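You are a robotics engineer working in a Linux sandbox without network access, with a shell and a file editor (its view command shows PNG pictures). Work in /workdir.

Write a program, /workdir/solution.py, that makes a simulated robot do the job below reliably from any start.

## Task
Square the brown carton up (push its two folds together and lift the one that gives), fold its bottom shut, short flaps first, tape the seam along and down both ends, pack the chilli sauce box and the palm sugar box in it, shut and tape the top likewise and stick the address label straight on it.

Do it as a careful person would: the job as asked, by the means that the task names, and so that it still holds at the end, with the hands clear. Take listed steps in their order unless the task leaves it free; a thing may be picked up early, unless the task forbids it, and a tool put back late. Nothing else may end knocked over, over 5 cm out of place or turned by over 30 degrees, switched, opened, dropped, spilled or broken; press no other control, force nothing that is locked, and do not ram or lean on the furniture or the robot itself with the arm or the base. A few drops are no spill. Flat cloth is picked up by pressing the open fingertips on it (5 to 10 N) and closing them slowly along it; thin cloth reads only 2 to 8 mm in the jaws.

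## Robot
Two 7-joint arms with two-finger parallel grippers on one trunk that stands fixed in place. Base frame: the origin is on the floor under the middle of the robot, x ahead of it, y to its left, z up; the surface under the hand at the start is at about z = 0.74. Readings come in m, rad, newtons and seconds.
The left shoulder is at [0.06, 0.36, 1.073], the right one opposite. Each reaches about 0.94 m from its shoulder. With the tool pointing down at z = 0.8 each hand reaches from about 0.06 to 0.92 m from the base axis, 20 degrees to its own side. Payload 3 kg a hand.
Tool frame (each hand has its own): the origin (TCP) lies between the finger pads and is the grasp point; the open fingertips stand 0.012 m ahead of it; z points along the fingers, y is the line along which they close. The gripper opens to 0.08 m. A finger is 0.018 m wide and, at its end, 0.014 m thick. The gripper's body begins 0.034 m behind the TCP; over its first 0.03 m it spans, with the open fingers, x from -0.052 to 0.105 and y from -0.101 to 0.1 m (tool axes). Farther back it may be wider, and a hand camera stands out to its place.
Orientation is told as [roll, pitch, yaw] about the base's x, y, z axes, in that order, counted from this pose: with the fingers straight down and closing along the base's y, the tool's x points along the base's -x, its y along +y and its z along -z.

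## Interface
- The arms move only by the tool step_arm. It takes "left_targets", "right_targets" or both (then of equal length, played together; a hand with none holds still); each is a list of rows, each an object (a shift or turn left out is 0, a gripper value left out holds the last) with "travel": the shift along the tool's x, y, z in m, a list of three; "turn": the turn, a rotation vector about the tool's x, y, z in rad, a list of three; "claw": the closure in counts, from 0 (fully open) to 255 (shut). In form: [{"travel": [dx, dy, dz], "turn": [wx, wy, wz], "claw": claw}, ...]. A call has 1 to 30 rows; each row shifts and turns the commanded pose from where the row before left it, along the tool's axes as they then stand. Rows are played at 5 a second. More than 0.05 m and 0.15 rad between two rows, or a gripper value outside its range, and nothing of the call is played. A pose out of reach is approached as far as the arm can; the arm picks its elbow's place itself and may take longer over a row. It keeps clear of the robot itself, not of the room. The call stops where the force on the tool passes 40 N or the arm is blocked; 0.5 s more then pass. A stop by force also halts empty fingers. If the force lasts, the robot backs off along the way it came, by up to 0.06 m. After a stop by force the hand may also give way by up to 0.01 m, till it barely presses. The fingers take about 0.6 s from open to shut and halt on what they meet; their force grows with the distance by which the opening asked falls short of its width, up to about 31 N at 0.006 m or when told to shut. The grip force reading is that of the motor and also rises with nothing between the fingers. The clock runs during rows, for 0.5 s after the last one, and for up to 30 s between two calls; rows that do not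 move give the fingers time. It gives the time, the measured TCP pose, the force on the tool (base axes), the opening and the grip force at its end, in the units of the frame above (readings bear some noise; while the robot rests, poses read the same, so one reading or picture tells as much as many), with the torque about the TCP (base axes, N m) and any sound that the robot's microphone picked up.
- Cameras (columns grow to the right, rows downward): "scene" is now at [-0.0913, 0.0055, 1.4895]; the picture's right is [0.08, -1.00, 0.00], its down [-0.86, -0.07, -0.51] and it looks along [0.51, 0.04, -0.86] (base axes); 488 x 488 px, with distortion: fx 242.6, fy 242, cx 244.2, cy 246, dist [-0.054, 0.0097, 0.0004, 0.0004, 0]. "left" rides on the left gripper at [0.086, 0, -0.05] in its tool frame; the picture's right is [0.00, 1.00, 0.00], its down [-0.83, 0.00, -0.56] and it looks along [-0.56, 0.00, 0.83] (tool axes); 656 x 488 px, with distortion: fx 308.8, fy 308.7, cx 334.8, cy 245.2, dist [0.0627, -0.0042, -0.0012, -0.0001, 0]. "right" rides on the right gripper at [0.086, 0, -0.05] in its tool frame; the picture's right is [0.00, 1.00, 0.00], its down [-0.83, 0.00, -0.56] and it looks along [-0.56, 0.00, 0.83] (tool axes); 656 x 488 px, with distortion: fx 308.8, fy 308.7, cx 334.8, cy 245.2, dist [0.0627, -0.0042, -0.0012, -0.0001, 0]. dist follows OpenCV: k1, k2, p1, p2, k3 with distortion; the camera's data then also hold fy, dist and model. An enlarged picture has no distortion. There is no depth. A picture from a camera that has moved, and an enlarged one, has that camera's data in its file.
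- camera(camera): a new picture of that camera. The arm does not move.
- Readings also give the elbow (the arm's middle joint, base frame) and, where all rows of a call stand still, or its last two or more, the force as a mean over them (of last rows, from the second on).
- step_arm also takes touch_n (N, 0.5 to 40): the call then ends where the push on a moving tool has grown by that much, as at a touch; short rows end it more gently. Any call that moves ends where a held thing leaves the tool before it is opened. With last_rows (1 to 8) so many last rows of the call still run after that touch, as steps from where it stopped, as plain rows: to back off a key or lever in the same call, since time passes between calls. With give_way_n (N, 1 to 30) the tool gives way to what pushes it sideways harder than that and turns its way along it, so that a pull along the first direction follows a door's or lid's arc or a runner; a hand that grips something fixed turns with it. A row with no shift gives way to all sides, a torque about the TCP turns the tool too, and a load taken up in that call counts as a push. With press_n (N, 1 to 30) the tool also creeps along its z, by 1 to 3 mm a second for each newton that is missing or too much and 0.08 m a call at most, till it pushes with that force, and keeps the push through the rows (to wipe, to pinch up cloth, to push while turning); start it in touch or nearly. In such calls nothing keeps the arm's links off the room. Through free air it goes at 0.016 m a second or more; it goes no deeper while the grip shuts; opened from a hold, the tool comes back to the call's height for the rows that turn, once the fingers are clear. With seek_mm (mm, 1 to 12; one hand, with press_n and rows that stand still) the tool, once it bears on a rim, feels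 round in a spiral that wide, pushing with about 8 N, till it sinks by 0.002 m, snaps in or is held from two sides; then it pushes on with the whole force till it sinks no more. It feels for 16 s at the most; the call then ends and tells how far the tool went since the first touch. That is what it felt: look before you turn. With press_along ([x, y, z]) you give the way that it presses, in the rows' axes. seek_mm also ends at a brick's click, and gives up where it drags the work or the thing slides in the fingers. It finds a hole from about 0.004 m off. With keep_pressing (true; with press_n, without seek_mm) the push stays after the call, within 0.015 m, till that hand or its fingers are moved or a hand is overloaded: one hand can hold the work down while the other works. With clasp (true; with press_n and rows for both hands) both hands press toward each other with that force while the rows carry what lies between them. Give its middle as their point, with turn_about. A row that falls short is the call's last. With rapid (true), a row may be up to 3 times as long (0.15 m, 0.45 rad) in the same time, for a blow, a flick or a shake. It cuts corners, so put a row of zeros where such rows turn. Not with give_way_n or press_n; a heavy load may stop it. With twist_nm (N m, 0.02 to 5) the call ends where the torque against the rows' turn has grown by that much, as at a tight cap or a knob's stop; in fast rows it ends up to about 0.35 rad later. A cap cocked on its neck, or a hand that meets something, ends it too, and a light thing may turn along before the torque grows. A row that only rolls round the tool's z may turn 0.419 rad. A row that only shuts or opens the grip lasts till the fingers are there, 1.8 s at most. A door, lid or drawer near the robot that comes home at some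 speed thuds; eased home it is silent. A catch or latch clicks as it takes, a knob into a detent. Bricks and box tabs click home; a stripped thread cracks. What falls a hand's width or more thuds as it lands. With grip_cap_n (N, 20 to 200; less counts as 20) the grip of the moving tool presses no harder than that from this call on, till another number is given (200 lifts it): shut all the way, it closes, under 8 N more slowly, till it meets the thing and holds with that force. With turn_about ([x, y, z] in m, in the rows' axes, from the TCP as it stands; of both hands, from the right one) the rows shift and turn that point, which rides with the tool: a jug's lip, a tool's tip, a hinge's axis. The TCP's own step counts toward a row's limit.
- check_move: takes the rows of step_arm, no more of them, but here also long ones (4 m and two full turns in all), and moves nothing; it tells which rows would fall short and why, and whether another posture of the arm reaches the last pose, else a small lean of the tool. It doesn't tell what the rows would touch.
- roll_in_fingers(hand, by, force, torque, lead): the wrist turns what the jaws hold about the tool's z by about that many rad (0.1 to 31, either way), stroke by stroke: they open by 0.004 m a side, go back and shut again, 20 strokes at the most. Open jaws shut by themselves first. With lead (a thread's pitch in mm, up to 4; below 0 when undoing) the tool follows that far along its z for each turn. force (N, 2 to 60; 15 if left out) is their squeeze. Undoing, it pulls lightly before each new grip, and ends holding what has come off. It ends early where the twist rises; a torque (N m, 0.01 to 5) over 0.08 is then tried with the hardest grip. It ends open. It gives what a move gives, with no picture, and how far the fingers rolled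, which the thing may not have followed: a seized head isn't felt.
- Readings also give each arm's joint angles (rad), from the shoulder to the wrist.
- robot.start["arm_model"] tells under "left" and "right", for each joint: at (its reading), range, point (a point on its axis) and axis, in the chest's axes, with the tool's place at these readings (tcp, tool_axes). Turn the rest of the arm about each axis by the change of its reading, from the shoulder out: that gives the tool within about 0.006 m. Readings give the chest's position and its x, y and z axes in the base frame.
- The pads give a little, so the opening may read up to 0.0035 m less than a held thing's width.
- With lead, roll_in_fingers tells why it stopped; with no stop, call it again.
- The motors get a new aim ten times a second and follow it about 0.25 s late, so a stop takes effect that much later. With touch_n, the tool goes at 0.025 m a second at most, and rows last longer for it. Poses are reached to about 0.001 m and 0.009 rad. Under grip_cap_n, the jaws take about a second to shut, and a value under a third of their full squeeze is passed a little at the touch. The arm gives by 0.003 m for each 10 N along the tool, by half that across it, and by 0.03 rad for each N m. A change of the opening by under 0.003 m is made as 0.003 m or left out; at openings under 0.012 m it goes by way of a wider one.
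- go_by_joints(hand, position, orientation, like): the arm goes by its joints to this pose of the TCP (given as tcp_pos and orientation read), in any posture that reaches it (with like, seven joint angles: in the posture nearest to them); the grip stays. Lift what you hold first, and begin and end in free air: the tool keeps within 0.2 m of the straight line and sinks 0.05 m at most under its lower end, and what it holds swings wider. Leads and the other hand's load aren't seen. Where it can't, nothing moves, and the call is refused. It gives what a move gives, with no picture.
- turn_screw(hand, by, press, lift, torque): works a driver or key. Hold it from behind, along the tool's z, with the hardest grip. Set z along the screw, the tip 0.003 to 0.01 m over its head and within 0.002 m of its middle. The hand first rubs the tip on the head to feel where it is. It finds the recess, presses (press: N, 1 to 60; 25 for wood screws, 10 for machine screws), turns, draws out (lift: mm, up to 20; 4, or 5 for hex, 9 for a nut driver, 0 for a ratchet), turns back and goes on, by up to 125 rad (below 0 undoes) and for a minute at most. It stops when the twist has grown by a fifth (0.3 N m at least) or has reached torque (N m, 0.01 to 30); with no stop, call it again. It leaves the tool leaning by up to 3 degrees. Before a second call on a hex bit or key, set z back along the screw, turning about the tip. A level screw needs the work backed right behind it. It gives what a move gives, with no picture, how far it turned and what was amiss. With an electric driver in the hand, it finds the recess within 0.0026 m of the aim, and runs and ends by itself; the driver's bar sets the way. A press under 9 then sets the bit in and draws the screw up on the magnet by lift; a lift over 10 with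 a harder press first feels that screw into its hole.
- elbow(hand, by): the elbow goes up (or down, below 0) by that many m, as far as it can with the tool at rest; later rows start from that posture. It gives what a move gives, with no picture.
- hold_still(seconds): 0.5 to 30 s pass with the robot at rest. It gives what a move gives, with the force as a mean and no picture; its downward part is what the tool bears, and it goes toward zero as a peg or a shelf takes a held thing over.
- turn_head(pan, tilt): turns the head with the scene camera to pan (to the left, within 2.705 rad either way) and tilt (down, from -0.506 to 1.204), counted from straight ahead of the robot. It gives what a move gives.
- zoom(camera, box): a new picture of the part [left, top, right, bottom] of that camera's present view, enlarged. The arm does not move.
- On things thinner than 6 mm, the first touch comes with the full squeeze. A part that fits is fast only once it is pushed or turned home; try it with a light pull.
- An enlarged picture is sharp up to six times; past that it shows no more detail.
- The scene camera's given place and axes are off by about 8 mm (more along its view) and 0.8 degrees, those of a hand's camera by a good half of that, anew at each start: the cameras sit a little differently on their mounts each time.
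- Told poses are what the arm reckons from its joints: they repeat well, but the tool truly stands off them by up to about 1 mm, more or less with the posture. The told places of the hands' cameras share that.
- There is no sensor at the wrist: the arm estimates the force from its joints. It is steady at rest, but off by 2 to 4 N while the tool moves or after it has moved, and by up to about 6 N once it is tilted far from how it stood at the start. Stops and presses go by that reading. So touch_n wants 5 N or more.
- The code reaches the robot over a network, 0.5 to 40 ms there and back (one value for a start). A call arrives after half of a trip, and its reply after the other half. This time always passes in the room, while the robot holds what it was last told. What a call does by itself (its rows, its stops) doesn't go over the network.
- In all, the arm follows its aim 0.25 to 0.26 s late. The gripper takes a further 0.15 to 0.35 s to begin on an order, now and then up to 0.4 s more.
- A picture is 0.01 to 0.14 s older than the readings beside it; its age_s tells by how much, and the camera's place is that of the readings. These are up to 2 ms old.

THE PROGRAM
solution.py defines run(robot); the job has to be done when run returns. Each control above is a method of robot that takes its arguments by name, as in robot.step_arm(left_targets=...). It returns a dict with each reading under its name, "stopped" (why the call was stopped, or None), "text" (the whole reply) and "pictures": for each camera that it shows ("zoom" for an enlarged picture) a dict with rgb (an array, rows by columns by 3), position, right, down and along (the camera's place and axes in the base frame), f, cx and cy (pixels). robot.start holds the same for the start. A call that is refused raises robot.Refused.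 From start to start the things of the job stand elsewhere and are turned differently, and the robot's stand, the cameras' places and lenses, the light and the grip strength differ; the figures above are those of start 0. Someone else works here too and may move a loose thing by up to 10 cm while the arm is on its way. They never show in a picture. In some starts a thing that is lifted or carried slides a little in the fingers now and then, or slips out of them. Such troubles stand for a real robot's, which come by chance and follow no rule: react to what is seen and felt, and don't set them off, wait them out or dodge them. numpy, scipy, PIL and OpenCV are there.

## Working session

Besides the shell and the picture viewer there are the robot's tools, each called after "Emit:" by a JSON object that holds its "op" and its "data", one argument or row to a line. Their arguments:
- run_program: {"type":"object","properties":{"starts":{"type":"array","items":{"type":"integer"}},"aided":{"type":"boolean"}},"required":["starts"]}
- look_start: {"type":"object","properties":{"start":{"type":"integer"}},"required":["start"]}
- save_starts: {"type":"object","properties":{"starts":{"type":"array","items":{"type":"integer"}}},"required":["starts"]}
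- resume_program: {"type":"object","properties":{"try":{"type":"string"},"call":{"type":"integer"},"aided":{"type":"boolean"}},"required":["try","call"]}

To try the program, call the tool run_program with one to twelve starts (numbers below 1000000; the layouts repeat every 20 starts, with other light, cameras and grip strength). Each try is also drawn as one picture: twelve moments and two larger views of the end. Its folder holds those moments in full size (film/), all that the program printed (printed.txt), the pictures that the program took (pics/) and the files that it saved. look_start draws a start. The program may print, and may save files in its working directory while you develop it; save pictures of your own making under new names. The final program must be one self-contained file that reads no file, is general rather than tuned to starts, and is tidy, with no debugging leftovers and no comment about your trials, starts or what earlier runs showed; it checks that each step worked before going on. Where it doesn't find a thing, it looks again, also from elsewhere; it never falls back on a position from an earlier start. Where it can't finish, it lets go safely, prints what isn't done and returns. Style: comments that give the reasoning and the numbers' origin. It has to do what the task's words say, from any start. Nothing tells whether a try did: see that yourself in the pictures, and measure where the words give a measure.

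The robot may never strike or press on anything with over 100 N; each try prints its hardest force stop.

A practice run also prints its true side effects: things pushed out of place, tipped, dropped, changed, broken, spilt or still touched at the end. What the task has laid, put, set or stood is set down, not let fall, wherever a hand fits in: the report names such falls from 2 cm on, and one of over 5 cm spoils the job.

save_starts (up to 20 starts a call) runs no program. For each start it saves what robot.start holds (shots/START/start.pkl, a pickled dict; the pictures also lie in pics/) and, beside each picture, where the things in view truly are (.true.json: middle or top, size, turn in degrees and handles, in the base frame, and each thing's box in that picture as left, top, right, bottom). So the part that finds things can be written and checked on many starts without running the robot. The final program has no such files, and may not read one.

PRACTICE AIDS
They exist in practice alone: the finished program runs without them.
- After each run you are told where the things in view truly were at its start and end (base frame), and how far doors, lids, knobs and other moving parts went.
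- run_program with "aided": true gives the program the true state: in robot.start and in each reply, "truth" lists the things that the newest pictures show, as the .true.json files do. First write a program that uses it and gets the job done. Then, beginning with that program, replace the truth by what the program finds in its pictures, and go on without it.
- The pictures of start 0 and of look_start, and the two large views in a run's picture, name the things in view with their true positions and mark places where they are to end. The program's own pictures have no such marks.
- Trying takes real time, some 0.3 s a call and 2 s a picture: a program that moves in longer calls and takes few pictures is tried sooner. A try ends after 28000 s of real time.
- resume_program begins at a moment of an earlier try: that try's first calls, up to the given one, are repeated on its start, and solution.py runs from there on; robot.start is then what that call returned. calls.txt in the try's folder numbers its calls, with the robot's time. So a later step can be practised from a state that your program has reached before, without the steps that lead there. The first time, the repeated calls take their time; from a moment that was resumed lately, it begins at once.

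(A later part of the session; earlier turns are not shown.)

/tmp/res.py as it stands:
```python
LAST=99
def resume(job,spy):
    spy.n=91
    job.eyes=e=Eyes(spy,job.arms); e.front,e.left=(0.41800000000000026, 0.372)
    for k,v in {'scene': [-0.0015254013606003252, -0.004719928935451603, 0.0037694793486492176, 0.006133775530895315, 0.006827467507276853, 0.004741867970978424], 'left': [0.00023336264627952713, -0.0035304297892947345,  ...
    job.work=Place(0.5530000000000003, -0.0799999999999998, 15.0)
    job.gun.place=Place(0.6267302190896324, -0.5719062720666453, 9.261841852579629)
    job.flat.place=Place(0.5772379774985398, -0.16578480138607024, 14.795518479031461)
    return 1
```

```bash
cd /workdir/dev; ls; wc -l core.py sight.py shapes.py plan.py eyes.py carton.py flaps.py gun.py boxes.py label.py job.py wrap.py; cat core.py
```

```text
all.sh
base.py
boxes.py
carton.py
core.py
dbg.py
dry.py
e1.py
e2.py
e3.py
eyes.py
flaps.py
gun.py
job.py
kin.py
label.py
layouts.pkl
lib.py
mk.sh
mont.py
old
plan.py
res.py
shapes.py
sight.py
sq.py
sq17.py
sweep.py
truth.py
vis.py
wrap.py
  218 core.py
  220 sight.py
   20 shapes.py
   50 plan.py
  108 eyes.py
  179 carton.py
   87 flaps.py
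  114 gun.py
   69 boxes.py
   39 label.py
  119 job.py
   75 wrap.py
 1298 total
import cv2
import numpy as np
from scipy import ndimage, optimize
from scipy.spatial.transform import Rotation

X, Y, Z = np.eye(3)
HANDS = ("left", "right")
TABLE = 0.74
TIP = 0.012  # the fingertips stand this far ahead of the TCP
OPEN, SHUT = 0, 255


class Trouble(Exception):
    """A step did not come out as it should."""


class Slipped(Trouble):
    """The held thing left the fingers."""


# ---------------------------------------------------------------- geometry

def sin(degrees):
    return np.sin(np.radians(degrees))


def cos(degrees):
    return np.cos(np.radians(degrees))


def unit(v):
    return np.asarray(v, float) / np.linalg.norm(v)


def rot(axis, degrees):
    return Rotation.from_rotvec(unit(axis) * np.radians(degrees)).as_matrix()


def wrap(degrees, period=360):
    return (degrees + period / 2) % period - period / 2


def at_height(p, z):
    return np.array([p[0], p[1], z])


def down(yaw=0):
    """Fingers straight down; at yaw 0 they close along y and the camera is on the robot's side."""
    return rot(Z, yaw) @ np.diag([-1.0, 1.0, -1.0])


def leaning(outward, lean):
    """Wrist leant `lean` degrees toward the level direction `outward`, camera on that side."""
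    z = -cos(lean) * Z - sin(lean) * outward
    x = cos(lean) * outward - sin(lean) * Z
    return np.column_stack([x, np.cross(z, x), z])


def claw(opening):
    return int(round(255 * (1 - opening / 0.08)))


def raised(pose, by, *closure):
    return (pose[0] + by * Z, pose[1], *closure)


class Place:
    """A spot on the table with a heading: local x and y are shifted and turned, z stays the height."""

    def __init__(self, x, y, yaw=0.0):
        self.origin = np.array([x, y, 0.0])
        self.yaw = yaw
        self.axes = rot(Z, yaw)

    def __call__(self, *p):
        return self.origin + self.axes @ np.ravel(p)

    def points(self, local):
        return self.origin + local @ self.axes.T

    def local(self, p):
        return (np.asarray(p) - self.origin) @ self.axes

    def way(self, poses):
        return [(self(p), self.axes @ R, *rest) for p, R, *rest in poses]

    def toward(self, other, share):
        spot = self.origin + share * (other.origin - self.origin)
        return Place(*spot[:2], self.yaw + share * (other.yaw - self.yaw))

    def changed(self, x, y, yaw):
        return Place(self.origin[0] + x, self.origin[1] + y, self.yaw + yaw)

    def moved(self, x, y):
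        return Place(*self(x, y, 0)[:2], self.yaw)

    def turned(self, degrees):
        return self.changed(0, 0, degrees)

    def near(self, other, distance, degrees):
        return np.linalg.norm(self.origin - other.origin) < distance and abs(wrap(self.yaw - other.yaw)) < degrees

    def __repr__(self):
        return f"({self.origin[0]:.4f}, {self.origin[1]:.4f}, {self.yaw:.1f} deg)"


# ---------------------------------------------------------------- motion
REST = {"left": (np.array([0.42, 0.33, 1.08]), down()), "right": (np.array([0.45, -0.50, 1.08]), down())}
ELBOW_UP = (0, -0.1, 0, 2.4, 0, 0.85, 0)


class Arms:
    """Turns poses in the base frame into the relative rows of step_arm."""

    def __init__(self, robot):
        self.robot = robot
        self.reading = robot.start
        self.aim = {hand: self.pose(hand) for hand in HANDS}

    def pose(self, hand):
        turn = Rotation.from_euler("xyz", self.reading[hand + "_orientation"]).as_matrix()
        return np.array(self.reading[hand + "_tcp_pos"]), turn @ down()

    def force(self, hand):
        return np.array(self.reading[hand + "_contact_force"])

    def width(self, hand):
        return self.reading[hand + "_width"]

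    def heard(self, sound):
        return any(sound in line for line in self.reading["text"].splitlines() if line.startswith("heard"))

    def move(self, left=None, right=None, step=0.045, turn=0.14, **options):
        """Go through the poses (position, axes[, claw]) in straight lines, both hands in step.

        `step` (m) and `turn` (rad) are the longest row, at 5 rows a second.  Returns True where
        an asked-for touch ended the move; any other stop, or falling short, raises Trouble.
        """
        ways = {hand: way if isinstance(way, list) else [way]
                for hand, way in zip(HANDS, (left, right)) if way is not None}
        rows = {hand: [] for hand in ways}
        poses = {hand: [self.aim[hand]] for hand in ways}
        for goals in zip(*ways.values()):
            legs = []
            for hand, goal in zip(ways, goals):
                p, R = poses[hand][-1]
                legs.append((hand, p, R, goal[0] - p, Rotation.from_matrix(R.T @ goal[1]).as_rotvec(), goal[2:]))
            count = max(max(np.linalg.norm(leg[3]) / step, np.linalg.norm(leg[4]) / turn) for leg in legs)
            count = max(1, int(np.ceil(count - 1e-6)))
            for hand, p, R, shift, spin, closure in legs:
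                for i in range(1, count + 1):
                    row = {"travel": (poses[hand][-1][1].T @ shift / count).tolist(), "turn": (spin / count).tolist()}
                    if closure and i == 1:
                        row["claw"] = int(closure[0])
                    rows[hand].append(row)
                    poses[hand].append((p + shift * i / count, R @ Rotation.from_rotvec(spin * i / count).as_matrix()))
        total = len(next(iter(rows.values())))
        for first in range(0, total, 30):
            for hand in ways:
                self.aim[hand] = poses[hand][min(first + 30, total)]
            reading = self.robot.step_arm(**{hand + "_targets": rows[hand][first:first + 30] for hand in ways}, **options)
            if self.take(reading, ways, "touch_n" in options):
                return True
        return False

    def take(self, reading, moved, touching=False):
        """Note a call's reply.  After a stop, or a pose out of reach, the rows go on from where the hand is."""
        self.reading, stopped = reading, reading["stopped"]
        short = {hand: line for hand in moved for line in reading["text"].splitlines()
                 if line.startswith(hand + " hand out of reach") and self.off_aim(hand, 0.003)}
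        for hand in HANDS:
            if hand in short or stopped and (hand in moved or self.off_aim(hand, 0.006)):
                self.aim[hand] = self.pose(hand)
        if stopped and "left the tool" in stopped:
            raise Slipped(stopped)
        if short or stopped and not touching:
            raise Trouble(stopped or " ".join(short.values()))
        return bool(stopped)

    def swing(self, hand, pose, like):
        """Go by the joints, into the posture nearest to `like`, so that what follows starts well within their range."""
        turn = Rotation.from_matrix(pose[1] @ down().T).as_euler("xyz")
        try:
            reading = self.robot.go_by_joints(hand=hand, position=pose[0].tolist(), orientation=turn.tolist(), like=list(like))
        except self.robot.Refused as refusal:
            raise Trouble(str(refusal))
        self.take(reading, [hand])
        self.aim[hand] = self.pose(hand)

    def off_aim(self, hand, distance):
        (p, R), (aim_p, aim_R) = self.pose(hand), self.aim[hand]
        return np.linalg.norm(p - aim_p) > distance or Rotation.from_matrix(R.T @ aim_R).magnitude() > 10 * distance

    def go(self, hand, way, **options):
        return self.move(**{hand: way}, **options)

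    def shifted(self, hand, by, *closure):
        p, R = self.aim[hand]
        return (p + by, R, *closure)

    def shift(self, hand, by, **options):
        return self.go(hand, self.shifted(hand, by), **options)

    def grip(self, hand, closure):
        self.take(self.robot.step_arm(**{hand + "_targets": [{"claw": int(closure)}]}), [hand])
        return self.width(hand)

    def rest(self, seconds=0.5):
        self.take(self.robot.hold_still(seconds=seconds), [])

    def withdraw(self, *hands):
        """Straight up over everything on the table, then out of the head's view."""
        for hand in hands or HANDS:
            p, R = self.aim[hand]
            if np.linalg.norm(p - REST[hand][0]) > 0.005:
                if p[2] < 1.05:
                    self.go(hand, (at_height(p, 1.05), R))
                self.swing(hand, REST[hand], ELBOW_UP)
```

```bash
cd /workdir/dev; cat flaps.py; cat job.py; cat wrap.py; cat res.py
```

```text
# ---------------------------------------------------------------- flaps
def on_flap(crease, inward, angle, reach, R, span=(-0.014, 0.014), face=1):
    """The pose in which a fingertip bears on a flap that stands `angle` inward of upright.

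    The tip lies `reach` from the crease, on the flap's outer face (1) or its inner one (-1);
    `span` is where the tip is along the tool's y (shut fingers, if left out).
    """
    corners = np.array([(x, y, TIP) for x in (-0.009, 0.009) for y in span]) @ R.T
    along = cos(angle) * Z + sin(angle) * inward
    normal = face * (sin(angle) * Z - cos(angle) * inward)
    sideways = np.cross(along, normal)
    tip = corners.mean(0)
    return (crease + (reach - tip @ along) * along - (tip @ sideways) * sideways
            + (BOARD - (corners @ normal).min()) * normal, R)


def spread(arms, carton, rim, both):
    """Bend the far long flap outward, and with `both` the near one too; they spring back halfway.

    The empty carton weighs 1 N, so the pushes must cancel, or else the left hand holds the near flap.
    The hands lean apart diagonally, which keeps the left wrist from the right forearm.
    """
    near, far = [[(*on_flap(np.array([side * HALF_WIDE, 0, rim]), -side * X, angle, reach, R, face=-1), SHUT)
                  for angle, reach in ((16, 0.072), (0, 0.07), (-20, 0.068), (-40, 0.066), (-65, 0.064), (-90, 0.062))]
                 for side, R in ((-1, leaning(rot(Z, -60) @ -X, 28)), (1, leaning(rot(Z, -45) @ X, 20)))]
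    if not both:
        near = [(np.array([-HALF_WIDE, 0.085, rim + FLAP - 0.011]), leaning(Y, 30), claw(0.04))] * len(far)
    ways = carton.way(near), carton.way(far)
    arms.move(*[[raised(way[0], 0.07, way[0][2]), way[0]] for way in ways])
    if not both:
        arms.grip("left", SHUT)
    arms.move(*[[pose[:2] for pose in way[1:]] for way in ways], step=0.01)
    arms.move(*[[way[-2][:2], way[-3][:2]] for way in ways], step=0.025)
    if not both:
        arms.grip("left", claw(0.04))
    arms.move(*[raised(way[-3], 0.08) for way in ways], step=0.025)


def shut_flaps(arms, carton, rim, both):
    """Fold the short flaps, then the near and the far long one; ends with the left hand holding these two."""
    # The short flaps go in together, so that the pushes cancel.  The right hand's open fingers end on both;
    # it stands 35 mm beyond the seam with its camera over the spread flap, to leave room for the near flap.
    low = rim - 2 * BOARD
    left = [on_flap(np.array([0.012, HALF_LONG, low]), -Y, angle, reach, leaning(Y, 60))
            for angle, reach in ((-14, 0.062), (0, 0.055), (15, 0.043), (35, 0.033), (55, 0.028), (75, 0.028), (88, 0.028), (90, 0.028), (90, 0.028))]
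    right = [on_flap(np.array([0.035, -HALF_LONG, low]), Y, angle, reach, down(180), span=(0.040, 0.054))
             for angle, reach in ((-14, 0.074), (0, 0.072), (18, 0.071), (33, 0.07), (44, 0.07), (52, 0.07), (60, 0.07), (75, 0.072), (90, 0.075))]
    arms.go("right", (arms.aim["right"][0], down(90)))  # the wrist can only get round this way
    arms.move(carton.way([raised(left[0], 0.06, SHUT), left[0]]), carton.way([raised(right[0], 0.06, OPEN), right[0]]))
    arms.move(carton.way(left[1:4]), carton.way(right[1:4]), step=0.008)
    arms.move(carton.way(left[4:]), carton.way(right[4:]), step=0.008)

    # The near flap: the fingertip slides toward the crease as it pushes, which holds the carton down.
    near = [on_flap(np.array([-HALF_WIDE, y, rim]), X, angle, reach, leaning(rot(Z, swing) @ -X, 45))
            for angle, reach, y, swing in ((-62, 0.074, 0.07, -65), (-45, 0.073, 0.07, -65), (-22, 0.072, 0.07, -65), (0, 0.07, 0.07, -65),
                                           (20, 0.063, 0.07, -65), (42, 0.056, 0.07, -65), (65, 0.052, 0.07, -55), (90, 0.05, 0.07, -45))]
    near = near if both else near[2:]
    R = near[0][1]
    clear = arms.shifted("left", carton.axes @ (0, 0.06, 0.04))
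    arms.go("left", [clear] + carton.way([(np.array([-0.19, 0.16, rim + 0.1]), R), (near[0][0] + (-0.025, 0.015, 0.02), R), near[0]]))
    arms.go("left", carton.way(near[1:-2]), step=0.008)
    # Half shut, it already keeps the short flaps down, so the right hand can leave.
    arms.go("right", [arms.shifted("right", 0.09 * Z), *carton.way([(np.array([0.1, -0.08, rim + 0.12]), leaning(-Y, 13), claw(0.06))])])
    arms.go("left", carton.way(near[-2:]), step=0.008)

    # The far flap is drawn in by the farther of two open fingers; the nearer one then lands on the near flap.
    R = leaning(-Y, 13)
    far = [on_flap(np.array([HALF_WIDE, -0.075, rim]), -X, angle, reach, R, span=(-0.044, -0.030))
           for angle, reach in ((-30, 0.076), (-15, 0.076), (0, 0.075), (20, 0.07), (45, 0.06), (70, 0.053), (90, 0.05))]
    behind = (np.array([HALF_WIDE + FLAP + 0.005, -0.075, rim + 0.04]) - R @ (0, -0.030, TIP), R)
    arms.go("right", carton.way([raised(behind, 0.06), behind]))
    arms.go("right", carton.way(far[:3]), step=0.008)
    arms.go("right", carton.way(far[3:]), step=0.008)

    arms.shift("left", carton.axes @ (-0.02, 0.02, 0.04))
    hold_seam(arms, carton, rim, 0.002)
    arms.shift("right", carton.axes @ (0, -0.03, 0.08))


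def hold_seam(arms, carton, rim, depth):
    """Press on both long flaps near the left end, a finger on each; each mm of `depth` makes about 3 N."""
    pose = on_flap(np.array([0, 0.095, rim]), -X, 90, 0, leaning(Y, 20))
    arms.go("left", carton.way([raised(pose, 0.04, claw(0.06)), raised(pose, 0.008)]))
    free = arms.force("left")[2]
    arms.go("left", carton.way([raised(pose, -depth)]), step=0.003)
    if not 2 < arms.force("left")[2] - free < 25:
        raise Trouble("the flaps do not lie level under the left hand")
# ---------------------------------------------------------------- the job
class Job:
    def __init__(self, robot):
        self.robot, self.arms = robot, Arms(robot)
        self.flat = Thing("flat carton", FLAT, range(-90, 90, 4), FLAT_ROUGH)
        self.gun = Thing("tape gun", GUN, range(-180, 180, 6))
        self.label = Thing("address label", LABEL, range(-60, 61, 5), LABEL_ROUGH)
        self.chilli, self.sugar = Box("chilli sauce box", CHILLI, "red"), Box("palm sugar box", SUGAR, "yellow")
        self.eyes = self.work = self.carton = None

    def steps(self):
        return [("make room for the carton", self.make_room),
                ("square the carton up", self.square_up),
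                ("fold its bottom shut", lambda: self.shut(RIM_BOTTOM_UP)),
                ("tape its bottom", lambda: self.tape(RIM_BOTTOM_UP)),
                ("turn it upright", self.turn_upright),
                ("pack the chilli sauce box", lambda: self.pack(self.chilli, 1, 18, 0.8205)),
                ("pack the palm sugar box", lambda: self.pack(self.sugar, -1, 9, 0.808)),
                ("fold its top shut", lambda: self.shut(RIM_UPRIGHT)),
                ("tape its top", lambda: self.tape(RIM_UPRIGHT)),
                ("stick the label on", self.stick_label)]

    def see_carton(self, shape, state, near=None):
        self.arms.withdraw()
        self.carton = self.eyes.locate(shape, near or self.carton, state)

    def make_room(self):
        """Park the boxes and slide the carton to the work place, one at a time, looking afresh after each."""
        self.arms.withdraw()
        self.eyes = eyes = Eyes(self.robot, self.arms)
        eyes.calibrate(self.flat)
        for _ in range(8):
            for thing in (self.flat, self.gun, self.label, self.chilli, self.sugar):
                eyes.find(thing)
            fixed = footprint(FEEDER, self.label.place) + self.gun.footprint()
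            best = choose_work_place(eyes.front, fixed)
            if not (self.work and self.work.near(best, 0.025, 6)):
                self.work = best
            goal = self.work.moved(0, -0.085)  # the flat carton's middle, with its lower long wall on the work place
            way = [footprint(FLAT_ROUGH, self.flat.place.toward(goal, share))[0] for share in np.linspace(0, 1, 5)]
            for box, other, room in ((self.sugar, self.chilli, WORK_ROOM), (self.chilli, self.sugar, WORK_ROOM + WRIST_ROOM)):
                taken = placed(self.work, room) + way
                if gap(box.footprint(), taken) < 0.005:
                    spot = choose_parking(box, taken, fixed + other.footprint(), eyes.front, eyes.left)
                    if not box.place.near(spot, 0.02, 180):
                        try:
                            park_box(self.arms, eyes, box, spot)
                        except Slipped:
                            self.arms.withdraw("left")
                        break
            else:
                if self.flat.place.near(goal, 0.008, 2):
                    return
                slide_flat(self.arms, self.flat.place, goal)
                self.arms.withdraw()
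        raise Trouble("the work place does not come clear")

    def square_up(self):
        self.carton = self.flat.place.moved(0, 0.085)
        square_up(self.arms, self.carton)
        self.see_carton(LYING, "opened", self.carton.moved(0, -0.025))
        stand_bottom_up(self.arms, self.carton, self.work)
        self.see_carton(open_shape(RIM_BOTTOM_UP), "standing on its flaps", self.work)
        spread(self.arms, self.carton, RIM_BOTTOM_UP, both=False)
        self.see_carton(open_shape(RIM_BOTTOM_UP, (0, 45)), "standing with its far flap spread")

    def shut(self, rim):
        shut_flaps(self.arms, self.carton, rim, both=rim == RIM_UPRIGHT)
        self.arms.withdraw("right")
        self.carton = self.eyes.locate(carton_shape(rim + BOARD), self.carton, "shut")

    def tape(self, rim):
        """One strip up the right end and along the seam; then the carton is turned round for the other end."""
        shape = carton_shape(rim + BOARD)
        self.strip(rim, 0.112)
        self.see_carton(shape, "held shut by the tape")
        turn_round(self.arms, self.carton, self.work, rim + BOARD)
        self.see_carton(shape, "turned round", self.work)
        hold_seam(self.arms, self.carton, rim, 0.004)
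        self.strip(rim, -0.06)
        self.see_carton(shape, "held shut by the tape")

    def strip(self, rim, until):
        arms, eyes = self.arms, self.eyes
        if not self.gun.place:
            eyes.find(self.gun, ["right"])
        take_gun(arms, eyes, self.gun, self.carton.yaw)
        lay_strip(arms, self.carton, rim, see_grip(arms, eyes), until)
        put_gun(arms, self.gun.place, self.carton.yaw, see_grip(arms, eyes))
        if not tape_lies(arms, eyes, self.carton, rim, 0.05):
            print("TAPE NOT SEEN")

    def turn_upright(self):
        stand_upright(self.arms, self.carton, self.work)
        self.see_carton(open_shape(RIM_UPRIGHT), "upright", self.work)
        spread(self.arms, self.carton, RIM_UPRIGHT, both=True)
        self.see_carton(open_shape(RIM_UPRIGHT, (45, 45)), "upright with its flaps spread")

    def pack(self, box, *how):
        self.eyes.find(box)
        pack_box(self.arms, self.eyes, box, self.carton, *how)
        if not packed(self.eyes, box, self.carton):
            print("NOT PACKED")
        self.see_carton(open_shape(RIM_UPRIGHT, (45, 45)), "upright with its flaps spread")

    def stick_label(self):
        arms, eyes, top = self.arms, self.eyes, RIM_UPRIGHT + BOARD
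        room = placed(eyes.find(self.label), LABEL_ROOM)
        clear = next(place for y in np.arange(0, 1, 0.01) for place in [self.carton.changed(0, -y, 0)]
                     if gap(footprint(carton_shape(top), place), room) > 0.01)
        if not clear.near(self.carton, 0.005, 1):
            swivel(arms, self.carton, clear, HALF_LONG + BOARD, top)
            self.see_carton(carton_shape(top), "clear of the feeder", clear)
        spot = self.carton.moved(0.045, 0).turned(-90)  # on the far flap, which carries all of it
        take_label(arms, eyes, self.label)
        lay_label(arms, spot, top)
        press_label(arms, spot, top)
        eyes.look_down("left", spot.origin, spot.yaw, 1.05)
        arms.withdraw()
# ---- development wrapper
import sys, pickle, time, traceback
LOG=open('trace.txt','w'); TRUTH={}; SNAP=set()
def where():
    return [(f.name,f.lineno) for f in traceback.extract_stack() if f.name not in ('g','where','move','go','shift','grip','rest','swing','take','<lambda>','look','close_up','w') and f.filename==where.__code__.co_filename][2:]
class Spy:
    def __init__(s,r): s.r=r; s.start=r.start; s.Refused=r.Refused; s.n=0; s.last=''; s.T={}; s.t=0
    def __getattr__(s,k):
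        f=getattr(s.r,k)
        def g(**kw):
            o=f(**kw); s.n+=1; W=where(); tag='/'.join(w[0] for w in W[-2:-1])+' %s:%d'%(W[-1] if W else ('',0)); s.t=o.get('t',s.t)
            if o.get('pictures') and o.get('truth'): s.T={t['name']:t for t in o['truth']}; TRUTH[s.n]=(tag,s.T)
            l=[x for x in o.get('text','').splitlines() if 'stops so far' in x]; h=[x for x in o.get('text','').splitlines() if x.startswith('heard')]
            if 'left_tcp_pos' in o and not o.get('pictures'):
                print(s.n,'%.0f'%s.t,k[:4],tag,*['%s%s F%s w%.4f q%s'%(c[0],np.round(o[c+'_tcp_pos'],3),np.round(o[c+'_contact_force']),o[c+'_width'],np.round(o[c+'_joint angles'],1)) for c in HANDS if c+'_targets' in kw or kw.get('hand')==c],o.get('stopped') or '',*h,file=LOG,flush=True)
            else: print(s.n,k,tag,kw.get('camera'),file=LOG,flush=True)
            if (o.get('stopped') and not ('touch_n' in kw and 'as much as was asked' in o['stopped'])) or (l and l[0]!=s.last and ': 0' not in l[0]): print('SPY',s.n,tag,o.get('stopped'),l)
            if any('thud' in x for x in h): print('SPY',s.n,tag,h)
            if l: s.last=l[0]
            if W and W[-1][0] in SNAP and k=='step_arm': s.n+=1; s.r.zoom(camera='scene',box=[130,130,330,330])
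            return o
        return g
def true_place(T,name):
    if name=='carton':
        t=T.get('brown carton'); P=lambda n:T.get('brown carton %s wall'%n,{}).get('centre')
        if not t: return
        yaw=wrap(t['yaw']+90-15,180)+15
        if t['centre'][2]<0.75: c=t['centre']
        elif P('back'): c=(np.array(P('back'))+t['centre'])/2
        elif P('left') and P('right'): c=(np.array(P('left'))+P('right'))/2
        else: return
        return Place(*c[:2],yaw)
    t=T.get({'flat carton':'brown carton','tape gun':'red tape gun'}.get(name,name))
    if t:
        P=Place(*t['centre'][:2],t['yaw']+(90 if name in('flat carton','address label') else 0))
        return P.moved(0,-0.085) if name=='flat carton' else P
def err(spy,name,P):
    Q=true_place(spy.T,name)
    return '%s %s'%(name.split()[-1 if 'box' not in name else 0],P)+(' err %.1f %.1f %.1f'%(*Q.local(P.origin)[:2]*1000,wrap(P.yaw-Q.yaw,180)) if Q else '')
_fit=fit; SH=[0]
def fit(*a,**k):
    r=_fit(*a,**k); SH[0]=r[1]; return r
def hook(cls,name,say):
    f=getattr(cls,name) if cls else globals()[name]
    def w(*a,**k):
        r=f(*a,**k); say(r,*a,**k); return r
    setattr(cls,name,w) if cls else globals().__setitem__(name,w)
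def run(robot):
    np.set_printoptions(suppress=True,linewidth=250); spy=Spy(robot); t0=time.time()
    def note(*a): print('#',*a,file=LOG,flush=True)
    hook(Eyes,'find',lambda r,e,t,*a:note('find',err(spy,t.name,r),'%.2f'%SH[0]))
    hook(Eyes,'approach',lambda r,e,h,t,l:note('approach',err(spy,t.name,r),'%.2f'%SH[0]))
    _loc=Eyes.locate
    def loc(e,s,p,st):
        try: return _loc(e,s,p,st)
        except Trouble:
            Q=true_place(spy.T,'carton'); print('LOCATE FAILED',spy.n,st,'%.2f'%SH[0],Q)
            if not Q: raise
            return Q
    Eyes.locate=loc
    hook(Eyes,'locate',lambda r,e,s,p,st:note('locate',st,err(spy,'carton',r),'%.2f'%SH[0]))
    hook(Eyes,'calibrate',lambda r,e,t:note('calibrate',err(spy,t.name,t.place),'edges %.3f %.3f'%(e.front,e.left)))
    hook(None,'see_grip',lambda r,*a:note('grip %.4f %.1f'%(r.along,r.slant)))
    hook(None,'choose_work_place',lambda r,*a:note('work',r))
    job=Job(spy); steps=job.steps()
    try:
        first=resume(job,spy) if 'resume' in globals() else 0
        for i,(name,step) in list(enumerate(steps))[first:LAST]:
            pickle.dump(dict(mounts=job.eyes and job.eyes.mounts,edges=job.eyes and (job.eyes.front,job.eyes.left),**{k:p and (*p.origin[:2],p.yaw) for k,p in dict(work=job.work,carton=job.carton,gun=job.gun.place,flat=job.flat.place).items()}),open('state%d.pkl'%i,'wb'))
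            note('STEP',i,name,'call',spy.n); step()
        print('done t=%.0f calls %d real %.0f'%(spy.t,spy.n,time.time()-t0))
    except Trouble as e:
        print('TROUBLE call',spy.n,e,[(f.name,f.lineno) for f in traceback.extract_tb(e.__traceback__)][1:])
    finally: pickle.dump(TRUTH,open('truth.pkl','wb'))
LAST=99
"""res.py RUN STEP [LAST] [extra.py] -> builds solution.py for resuming; prints the call"""
import sys,pickle,glob,re,subprocess,numpy as np
run=glob.glob('/workdir/runs/%03d_start%s'%(int(sys.argv[1].split(':')[0]),(sys.argv[1].split(':')+['*'])[1]))[0]; i=int(sys.argv[2]); last=int(sys.argv[3]) if len(sys.argv)>3 else 99
S=pickle.load(open(run+'/state%d.pkl'%i,'rb')); tr=open(run+'/trace.txt').read()
call=int(re.search(r'# STEP %d .* call (\d+)'%i,tr).group(1))
src='''LAST=%d
def resume(job,spy):
    spy.n=%d
    job.eyes=e=Eyes(spy,job.arms); e.front,e.left=%r
    for k,v in %r.items(): e.mounts[k][:]=v
'''%(last,call,tuple(map(float,S['edges'])),{k:v.tolist() for k,v in S['mounts'].items()})
for k,t in(('work','job.work'),('carton','job.carton'),('gun','job.gun.place'),('flat','job.flat.place')):
    if S[k]: src+='    %s=Place%r\n'%(t,tuple(map(float,S[k])))
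src+='    return %d\n'%i
open('/tmp/res.py','w').write(src); subprocess.run(['/workdir/dev/all.sh','wrap.py','/tmp/res.py']+sys.argv[4:]); print(run.split('/')[-1],call)
```

```bash
cd /workdir/dev; cat carton.py; cat gun.py
```

```text
# ---------------------------------------------------------------- carton
# In the carton's place, y runs along the seam to the left and x away from the robot.
HALF_LONG, HALF_WIDE = 0.122, 0.087  # to the middle of the board, which is 4 mm thick
BOARD = 0.002                        # half that thickness
WALL, FLAP = 0.101, 0.086
RIM_BOTTOM_UP = TABLE + FLAP + WALL  # height of the long flaps' creases; the short flaps' lie a board lower
RIM_UPRIGHT = TABLE + BOARD + WALL
# Postures for level hands at the carton's ends that keep the elbows up and leave the wrists room to roll.
LEVEL_POSTURE = {"left": (-0.4, 0.85, 0.95, 2.4, 2.0, 0.95, -1.7), "right": (-0.5, 0.8, 0.2, 1.85, 1.0, 1.8, -1.1)}


def carton_shape(top):
    corners = block((-HALF_WIDE - BOARD, HALF_WIDE + BOARD), (-HALF_LONG - BOARD, HALF_LONG + BOARD), (TABLE, top))
    return [(corners, "brown")]


def open_shape(rim, angles=(0, 0)):
    """The walls up to the rim, and the flaps, of which the near and the far one lean out by these angles."""
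    tips = [(side * (HALF_WIDE + BOARD + FLAP * sin(angle)), y, rim + FLAP * cos(angle))
            for side, angle in zip((-1, 1), angles) for y in (-HALF_LONG, HALF_LONG)]
    return carton_shape(rim) + [(np.vstack([block((-HALF_WIDE, HALF_WIDE), (-HALF_LONG, HALF_LONG), (rim, rim + FLAP)), tips]), None)]


# Let go after squaring, the sleeve springs back to 70 degrees; the clasp for turning it then sets it square for good.
LYING = [(np.vstack([block((-0.137, 0.137), np.array([-0.124, 0.124]) - up * 0.17 * cos(70), (TABLE + up * 0.168,)) for up in (0, 1)]), "brown")]


def slide_flat(arms, start, end):
    """Press on the flat carton with both hands and slide it; they lean so that a far one can be reached."""
    def hands(place, height):
        return place.way([(np.array([x, y, height]), leaning(np.sign(y) * Y, 20), SHUT) for x, y in ((-0.03, 0.105), (0, -0.085))])

    pressing = TABLE + 4 * BOARD + 0.012  # the leaning fingertips then lie 2 mm under the upper face, at about 6 N
    for height, step in ((0.92, 0.045), (pressing + 0.015, 0.045), (pressing, 0.004)):
        arms.move(*hands(start, height), step=step)
    arms.move(*map(list, zip(*[hands(start.toward(end, share), pressing) for share in np.linspace(0, 1, 7)[1:]])), step=0.015)
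    arms.move(*hands(end, 0.92))


def fold_hands(hinge, short_up, long_up, squeeze, leans, overlap):
    """Both hands at the two folds of the sleeve, whose lower walls rise from the crease at `hinge`.

    Each fold bears on the inner side of a pair of fingers, `overlap` above their tips.
    """
    long_out, short_out = rot(X, long_up) @ -Z, rot(X, -short_up) @ -Z
    crease = (TABLE + 2 * BOARD * cos(min(short_up, long_up))) * Z
    folds = (crease + 0.24 * rot(X, long_up) @ Y, crease - 0.17 * rot(X, -short_up) @ Y)
    across = unit(folds[0] - folds[1])
    poses = []
    for side, fold, lean in zip((1, -1), folds, leans):
        R = leaning(side * Y, lean)
        # The creases lie on the board's inner face; the finger meets the outer edge of one of the two walls.
        edge = fold + 2 * BOARD * max(side * long_out, -side * short_out, key=lambda out: out @ R[:, 0])
        p = edge - side * across * squeeze / 2 - R @ (-0.009, 0, TIP - overlap)
        p[2] = max(p[2], TABLE + 0.0015 + TIP * cos(lean) + 0.009 * abs(sin(lean)))
        poses += hinge.way([(p, R, claw(0.06))])
    return poses


# Rise of the short and the long wall (deg), squeeze (m), the hands' leans (deg) and overlap (m).
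# Once the left fold is up, the two folds are kept level, so that the push runs square to the fingers.
# The creases spring back, so they are bent on to 132 degrees (they lock at 135) before the long wall is
# laid down.  The left hand leans just enough to clear the wall above it.
SQUARING = (
    (0, 5, 0.014, (-5, -3), 0.007), (0, 15, 0.012, (0, -3), 0.007), (0, 30, 0.010, (0, -3), 0.007),
    (12, 32, 0.008, (3, 0), 0.008), (25, 33, 0.006, (5, 3), 0.010), (36, 33, 0.004, (7, 5), 0.011),
    (44, 34, 0.004, (9, 5), 0.011), (54, 37, 0.004, (13, 5), 0.011), (64, 40, 0.004, (19, 5), 0.011),
    (75, 43, 0.004, (28, 5), 0.011), (86, 46, 0.003, (38, 5), 0.011), (86, 28, 0.002, (38, 5), 0.009),
    (87, 14, 0.001, (34, 5), 0.007), (88, 5, 0, (30, 5), 0.005))


def squeeze(arms, place):
    """How hard (N) the two hands push toward each other along the place's y."""
    return (arms.force("left") - arms.force("right")) @ place.axes @ Y / 2


def square_up(arms, work):
    """Push the folds together and lift the left one; ends with the sleeve on its long wall at `work`."""
    hinge = work.moved(0, -0.12)
    wide = fold_hands(hinge, 0, 0, -0.016, (-5, -3), 0.008)
    for height, step in ((0.92, 0.045), (0.775, 0.045), (wide[0][0][2], 0.005)):
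        arms.move(*[(at_height(p, height), R, c) for p, R, c in wide], step=step)
    arms.move(*fold_hands(hinge, 0, 0, 0.014, (-5, -3), 0.008), step=0.003)
    if squeeze(arms, work) < 5:
        arms.move(*wide, step=0.01)
        raise Trouble("the folds are not between the hands")
    for shape in SQUARING:
        arms.move(*fold_hands(hinge, *shape), step=0.006)  # slowly, since the creases resist a quick bend
    along = work.axes @ Y
    arms.move([arms.shifted("left", 0.02 * along), arms.shifted("left", 0.03 * along + 0.08 * Z)],
              [arms.shifted("right", -0.03 * along), arms.shifted("right", -0.08 * along)], step=0.02)


def clasp_hands(place, point, roll, lean, gap):
    """Both hands with their spread fingertips on the end walls at `point` = (x, z).

    At roll 0 the cameras point down, at 90 toward the robot, at 180 up; `lean` swings the wrists
    toward the cameras' side, about the line through the fingertips.
    """
    poses = []
    for side in (1, -1):
        R = rot(Y, roll) @ leaning(side * Y, 90 + lean)
        reach = TIP * cos(lean) + 0.009 * abs(sin(lean))
        tip = np.array([point[0], side * (HALF_LONG + BOARD + gap + reach - TIP * cos(lean)), point[1]])
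        poses += place.way([(tip - TIP * R[:, 2], R, claw(0.045))])
    return poses


def level_hands(arms, carton):
    for hand, pose in zip(HANDS, clasp_hands(carton, (0, 1.05), 90, 0, 0.08)):
        arms.swing(hand, pose, LEVEL_POSTURE[hand])


def tip_over(arms, start, end, outline, point, lean=0):
    """Clasp the carton by its end walls at `point`, turn its near side up and set it down at `end`.

    `outline` is (half depth, height) of the carton as it stands; the wrists end `lean` degrees over level.
    """
    corners = np.array([(x - point[0], 0, z - point[1]) for x in (-outline[0], outline[0])
                        for z in (TABLE, TABLE + outline[1])])
    for gap, step in ((0.05, 0.045), (0.004, 0.01), (-0.004, 0.002)):  # 4 mm too close make 10 N
        arms.move(*clasp_hands(start, point, 90, 0, gap), step=step)
    if squeeze(arms, start) < 4:
        raise Trouble("the carton is not between the hands")
    last_x = -(rot(Y, 90) @ corners.mean(0))[0]
    way = []
    for share in np.linspace(0, 1, 13):
        height = TABLE - min((corners @ rot(Y, 90 * share).T)[:, 2])
        x = point[0] + share * (last_x - point[0])
        way.append(clasp_hands(start.toward(end, share), (x, height + 0.015), 90 + 90 * share, share * lean, -0.004))
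    arms.move(*map(list, zip(*way)), step=0.015)
    arms.move(*clasp_hands(end, (last_x, height - 0.001), 180, lean, -0.004), step=0.003)
    if squeeze(arms, end) < 4:
        raise Slipped("the carton slipped from between the hands")
    arms.move(*clasp_hands(end, (last_x, height), 180, lean, 0.03), step=0.005)


def stand_bottom_up(arms, carton, work):
    """Stand the lying sleeve on its far flaps; held high up, so that the hands' bodies clear the table."""
    carton = carton.moved(0, -0.035)  # it leans to the right
    level_hands(arms, carton)
    tip_over(arms, carton, work, (WALL / 2 + FLAP, 2 * (HALF_WIDE + BOARD)), (0, 0.875))


def stand_upright(arms, carton, work):
    """Two quarter turns, each with the fingers on the end walls themselves, clear of the loose flaps."""
    depth, height = HALF_WIDE + BOARD, RIM_BOTTOM_UP + 2 * BOARD - TABLE
    level_hands(arms, carton)
    tip_over(arms, carton, work, (depth, height), (-0.05, 0.877))
    arms.move(*clasp_hands(work, (0.0155, 0.87), 135, 0, 0.05))
    tip_over(arms, work, work, (height / 2, 2 * depth), (0.0155, 0.87), lean=20)


def side_hands(place, half, top, gap):
    """Both hands pointing down, their open fingers flat on the two walls that lie `half` from the middle."""
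    return place.way([(np.array([0, side * (half + gap), top - 0.025]) - R @ (-0.009, 0, TIP), R, OPEN)
                      for side in (1, -1) for R in [leaning(side * Y, 15)]])


def swivel(arms, start, end, half, top):
    """Take the shut carton between both hands and slide it from `start` to `end`."""
    now = np.degrees(np.arctan2(*(arms.aim["left"][0] - arms.aim["right"][0])[:2]))
    if abs(now + start.yaw) > 35:
        over = [side_hands(start.turned(-share * (now + start.yaw)), 0.15, top + 0.1, 0) for share in (2 / 3, 1 / 3)]
        arms.move(*map(list, zip(*over)))
    arms.move(*[[raised(pose, 0.1, OPEN), pose] for pose in side_hands(start, half, top, 0.015)])
    arms.move(*side_hands(start, half, top, -0.002), step=0.004)
    way = [side_hands(start.toward(end, share), half, top, -0.002) for share in np.linspace(0, 1, 10)[1:]]
    arms.move(*map(list, zip(*way)), step=0.02)
    clear = side_hands(end, half, top, 0.015)
    arms.move(*clear, step=0.005)
    arms.move(*[raised(pose, 0.1) for pose in clear])


def turn_round(arms, carton, work, top):
    """Swap the carton's ends in three turns, as the arms would cross beyond about 60 degrees."""
    swivel(arms, carton, work.turned(45), HALF_LONG + BOARD, top)
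    swivel(arms, work.turned(-45), work.turned(45), HALF_WIDE + BOARD, top)
    swivel(arms, work.turned(-45), work, HALF_LONG + BOARD, top)
# ---------------------------------------------------------------- tape gun
# The gun's own axes: u from the handle to the roller, v across (it tapes toward -v), w up as it lies.
GUN_MID = 0.769
HANDLE_WIDTH = 0.022
ROLLER = np.array([0.1415, -0.0495, 0.0])
GUN_TOE = np.array([0.1535, -0.0495, -0.029])
HELD_GUN = [(GUN[0][0], None), GUN[1]]


class Grip:
    """How the right hand holds the handle: the TCP's u, and the fingers' slant from -w toward u.

    At 43 degrees the hand clears the table while the gun lies, and the handle's end clears the hand.
    """

    def __init__(self, along=-0.095, slant=43, pose=None):
        self.along, self.slant, self.pose = along, slant, pose
        self.tcp, self.axes = np.array([along, -0.017, 0.005]), rot(Y, -slant) @ down()

    def hand(self, point, where, axes):
        """The hand's pose that has the gun's `point` at `where`, with the gun's axes as given."""
        return where + axes @ (self.tcp - point), axes @ self.axes

    def points(self, local):
        return self.pose[0] + (local - GUN_MID * Z - self.tcp) @ self.axes @ self.pose[1].T

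    def changed(self, along, _, slant):
        return Grip(self.along + along, self.slant + slant, self.pose)


def see_grip(arms, eyes):
    """The gun may have slid in the fingers; the hand's camera sees that by the roll's edge and width."""
    picture = eyes.look("right")
    grip, share = max((fit([picture], HELD_GUN, Grip(slant=slant, pose=arms.pose("right")), (0.015, 0.01, 0.005, 0.003))
                       for slant in range(24, 70, 7)), key=lambda result: result[1])
    if arms.width("right") < HANDLE_WIDTH / 2 or share < 0.25:
        raise Slipped("the gun is no longer held upright")
    return grip


def raising_way(gun, heading, grip):
    """From the gun lying at `gun` to upright, its toe on the table for as long as it would droop."""
    toe = gun(*GUN_TOE[:2], TABLE + 0.0005)
    pivot = np.array([min(toe[0], 0.64), toe[1], toe[2]])
    way = []
    for pitch, swing, slide, lift in (
            (0, 0, 0, 0), (10, 0, 0.2, 0), (20, 0, 0.45, 0), (30, 0, 0.7, 0), (40, 0, 1, 0), (48, 0.1, 1, 0), (55, 0.2, 1, 0),
            (61, 0.3, 1, 0), (66, 0.4, 1, 0), (70, 0.5, 1, 0.001), (76, 0.65, 1, 0.008), (83, 0.8, 1, 0.02), (90, 1, 1, 0.04)):
        axes = rot(Z, gun.yaw + swing * (heading + 180 - gun.yaw)) @ rot(Y, pitch)
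        way.append(grip.hand(GUN_TOE, toe + slide * (pivot - toe) + lift * Z, axes))
    return way


def take_gun(arms, eyes, gun, heading):
    for _ in range(3):
        place = eyes.approach("right", gun, lambda place: eyes.look_down("right", place.origin, place.yaw, 0.96))
        (p, R), *way = raising_way(place, heading, Grip())
        arms.go("right", [(p + 0.15 * Z, R, claw(0.06)), (p + 0.035 * Z, R)])
        if not arms.go("right", (p, R), step=0.005, touch_n=12) and abs(arms.grip("right", SHUT) - HANDLE_WIDTH) < 0.003:
            return arms.go("right", way, step=0.03)
        arms.grip("right", OPEN)
        arms.withdraw("right")
        eyes.find(gun, ["right"])
    raise Trouble("the gun's handle does not come between the fingers")


def put_gun(arms, home, heading, grip):
    arms.go("right", raising_way(home, heading, grip)[::-1], step=0.03)
    arms.grip("right", claw(0.06))
    arms.go("right", [arms.shifted("right", 0.1 * Z), (at_height(arms.aim["right"][0], 1.05), down(home.yaw))])


def lay_strip(arms, carton, rim, grip, until):
    """Roll the tape up the right end wall, over the edge and along the seam to y = `until`."""
    def roll(*points, step):
        """Each point: the roller's axis along the seam and over the top, and the handle's lean ahead of upright."""
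        arms.go("right", carton.way([
            grip.hand(ROLLER, np.array([0, y, rim + 2 * BOARD + z]),
                      np.column_stack([(0, -sin(lean), -cos(lean)), (0, -cos(lean), sin(lean)), -X]))
            for y, z, lean in points]), step=step)

    # The roller (radius 12 mm) comes up to the wall in small steps, till the tape is heard to take: the carton is too
    # light for a harder push.  At -62 degrees the roller is what touches first.
    wall = -(HALF_LONG + BOARD + 0.012)
    roll((wall - 0.03, -0.04, -30), (wall - 0.015, -0.04, -62), step=0.03)
    for y in np.arange(wall - 0.006, wall + 0.012, 0.0015):
        roll((y, -0.04, -62), step=0.0015)
        if arms.heard("rip"):
            break
    roll((y + 0.0005, -0.035, -62), (y + 0.0005, 0, -62), step=0.004)
    roll((y, 0.014, -55), (y + 0.008, 0.02, -25), (-0.120, 0.018, 5), step=0.015)
    for z in (0.009, 0.007, 0.005):
        roll((-0.120, 0.018, 5), (-0.120, z, 5), step=0.003)
        roll((-0.06, z, 5), step=0.01)
        if arms.heard("rip"):
            break
        roll((-0.06, 0.018, 5), step=0.01)
    else:
        until = -0.06
    if until > -0.06:  # the tape now holds the flaps, so the left hand can make way
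        arms.go("left", [arms.shifted("left", carton.axes @ (0, 0.02, 0.05)), (carton(0, 0.42, rim + 0.125), carton.axes @ leaning(Y, 20))])
        roll((until, z, 5), step=0.012)
    roll((until, 0.03, 0), (min(until - 0.13, -0.2), 0.04, -10), step=0.025)


def tape_lies(arms, eyes, carton, rim, until):
    """Whether the tape, a deeper orange than the board, runs from 40 mm down the right end along the seam to `until`."""
    arms.go("right", carton.way([(np.array([0, -0.21, rim + 0.12]), leaning(-Y, 11), OPEN)]))
    picture = eyes.look("right")
    arms.withdraw("right")
    line = [(-HALF_LONG - BOARD, rim - z) for z in (0.04, 0.028, 0.016)] + [(y, rim + BOARD) for y in np.arange(-0.11, until, 0.01)]
    across = np.array([[(x, y, z) for x in (-0.045, -0.011, 0.011, 0.045)] for y, z in line])
    depth = picture.read(picture.chroma.sum(2), picture.project(carton.points(across)))
    return np.all(np.abs(depth @ (-0.5, 0.5, 0.5, -0.5)) > 0.12)
```

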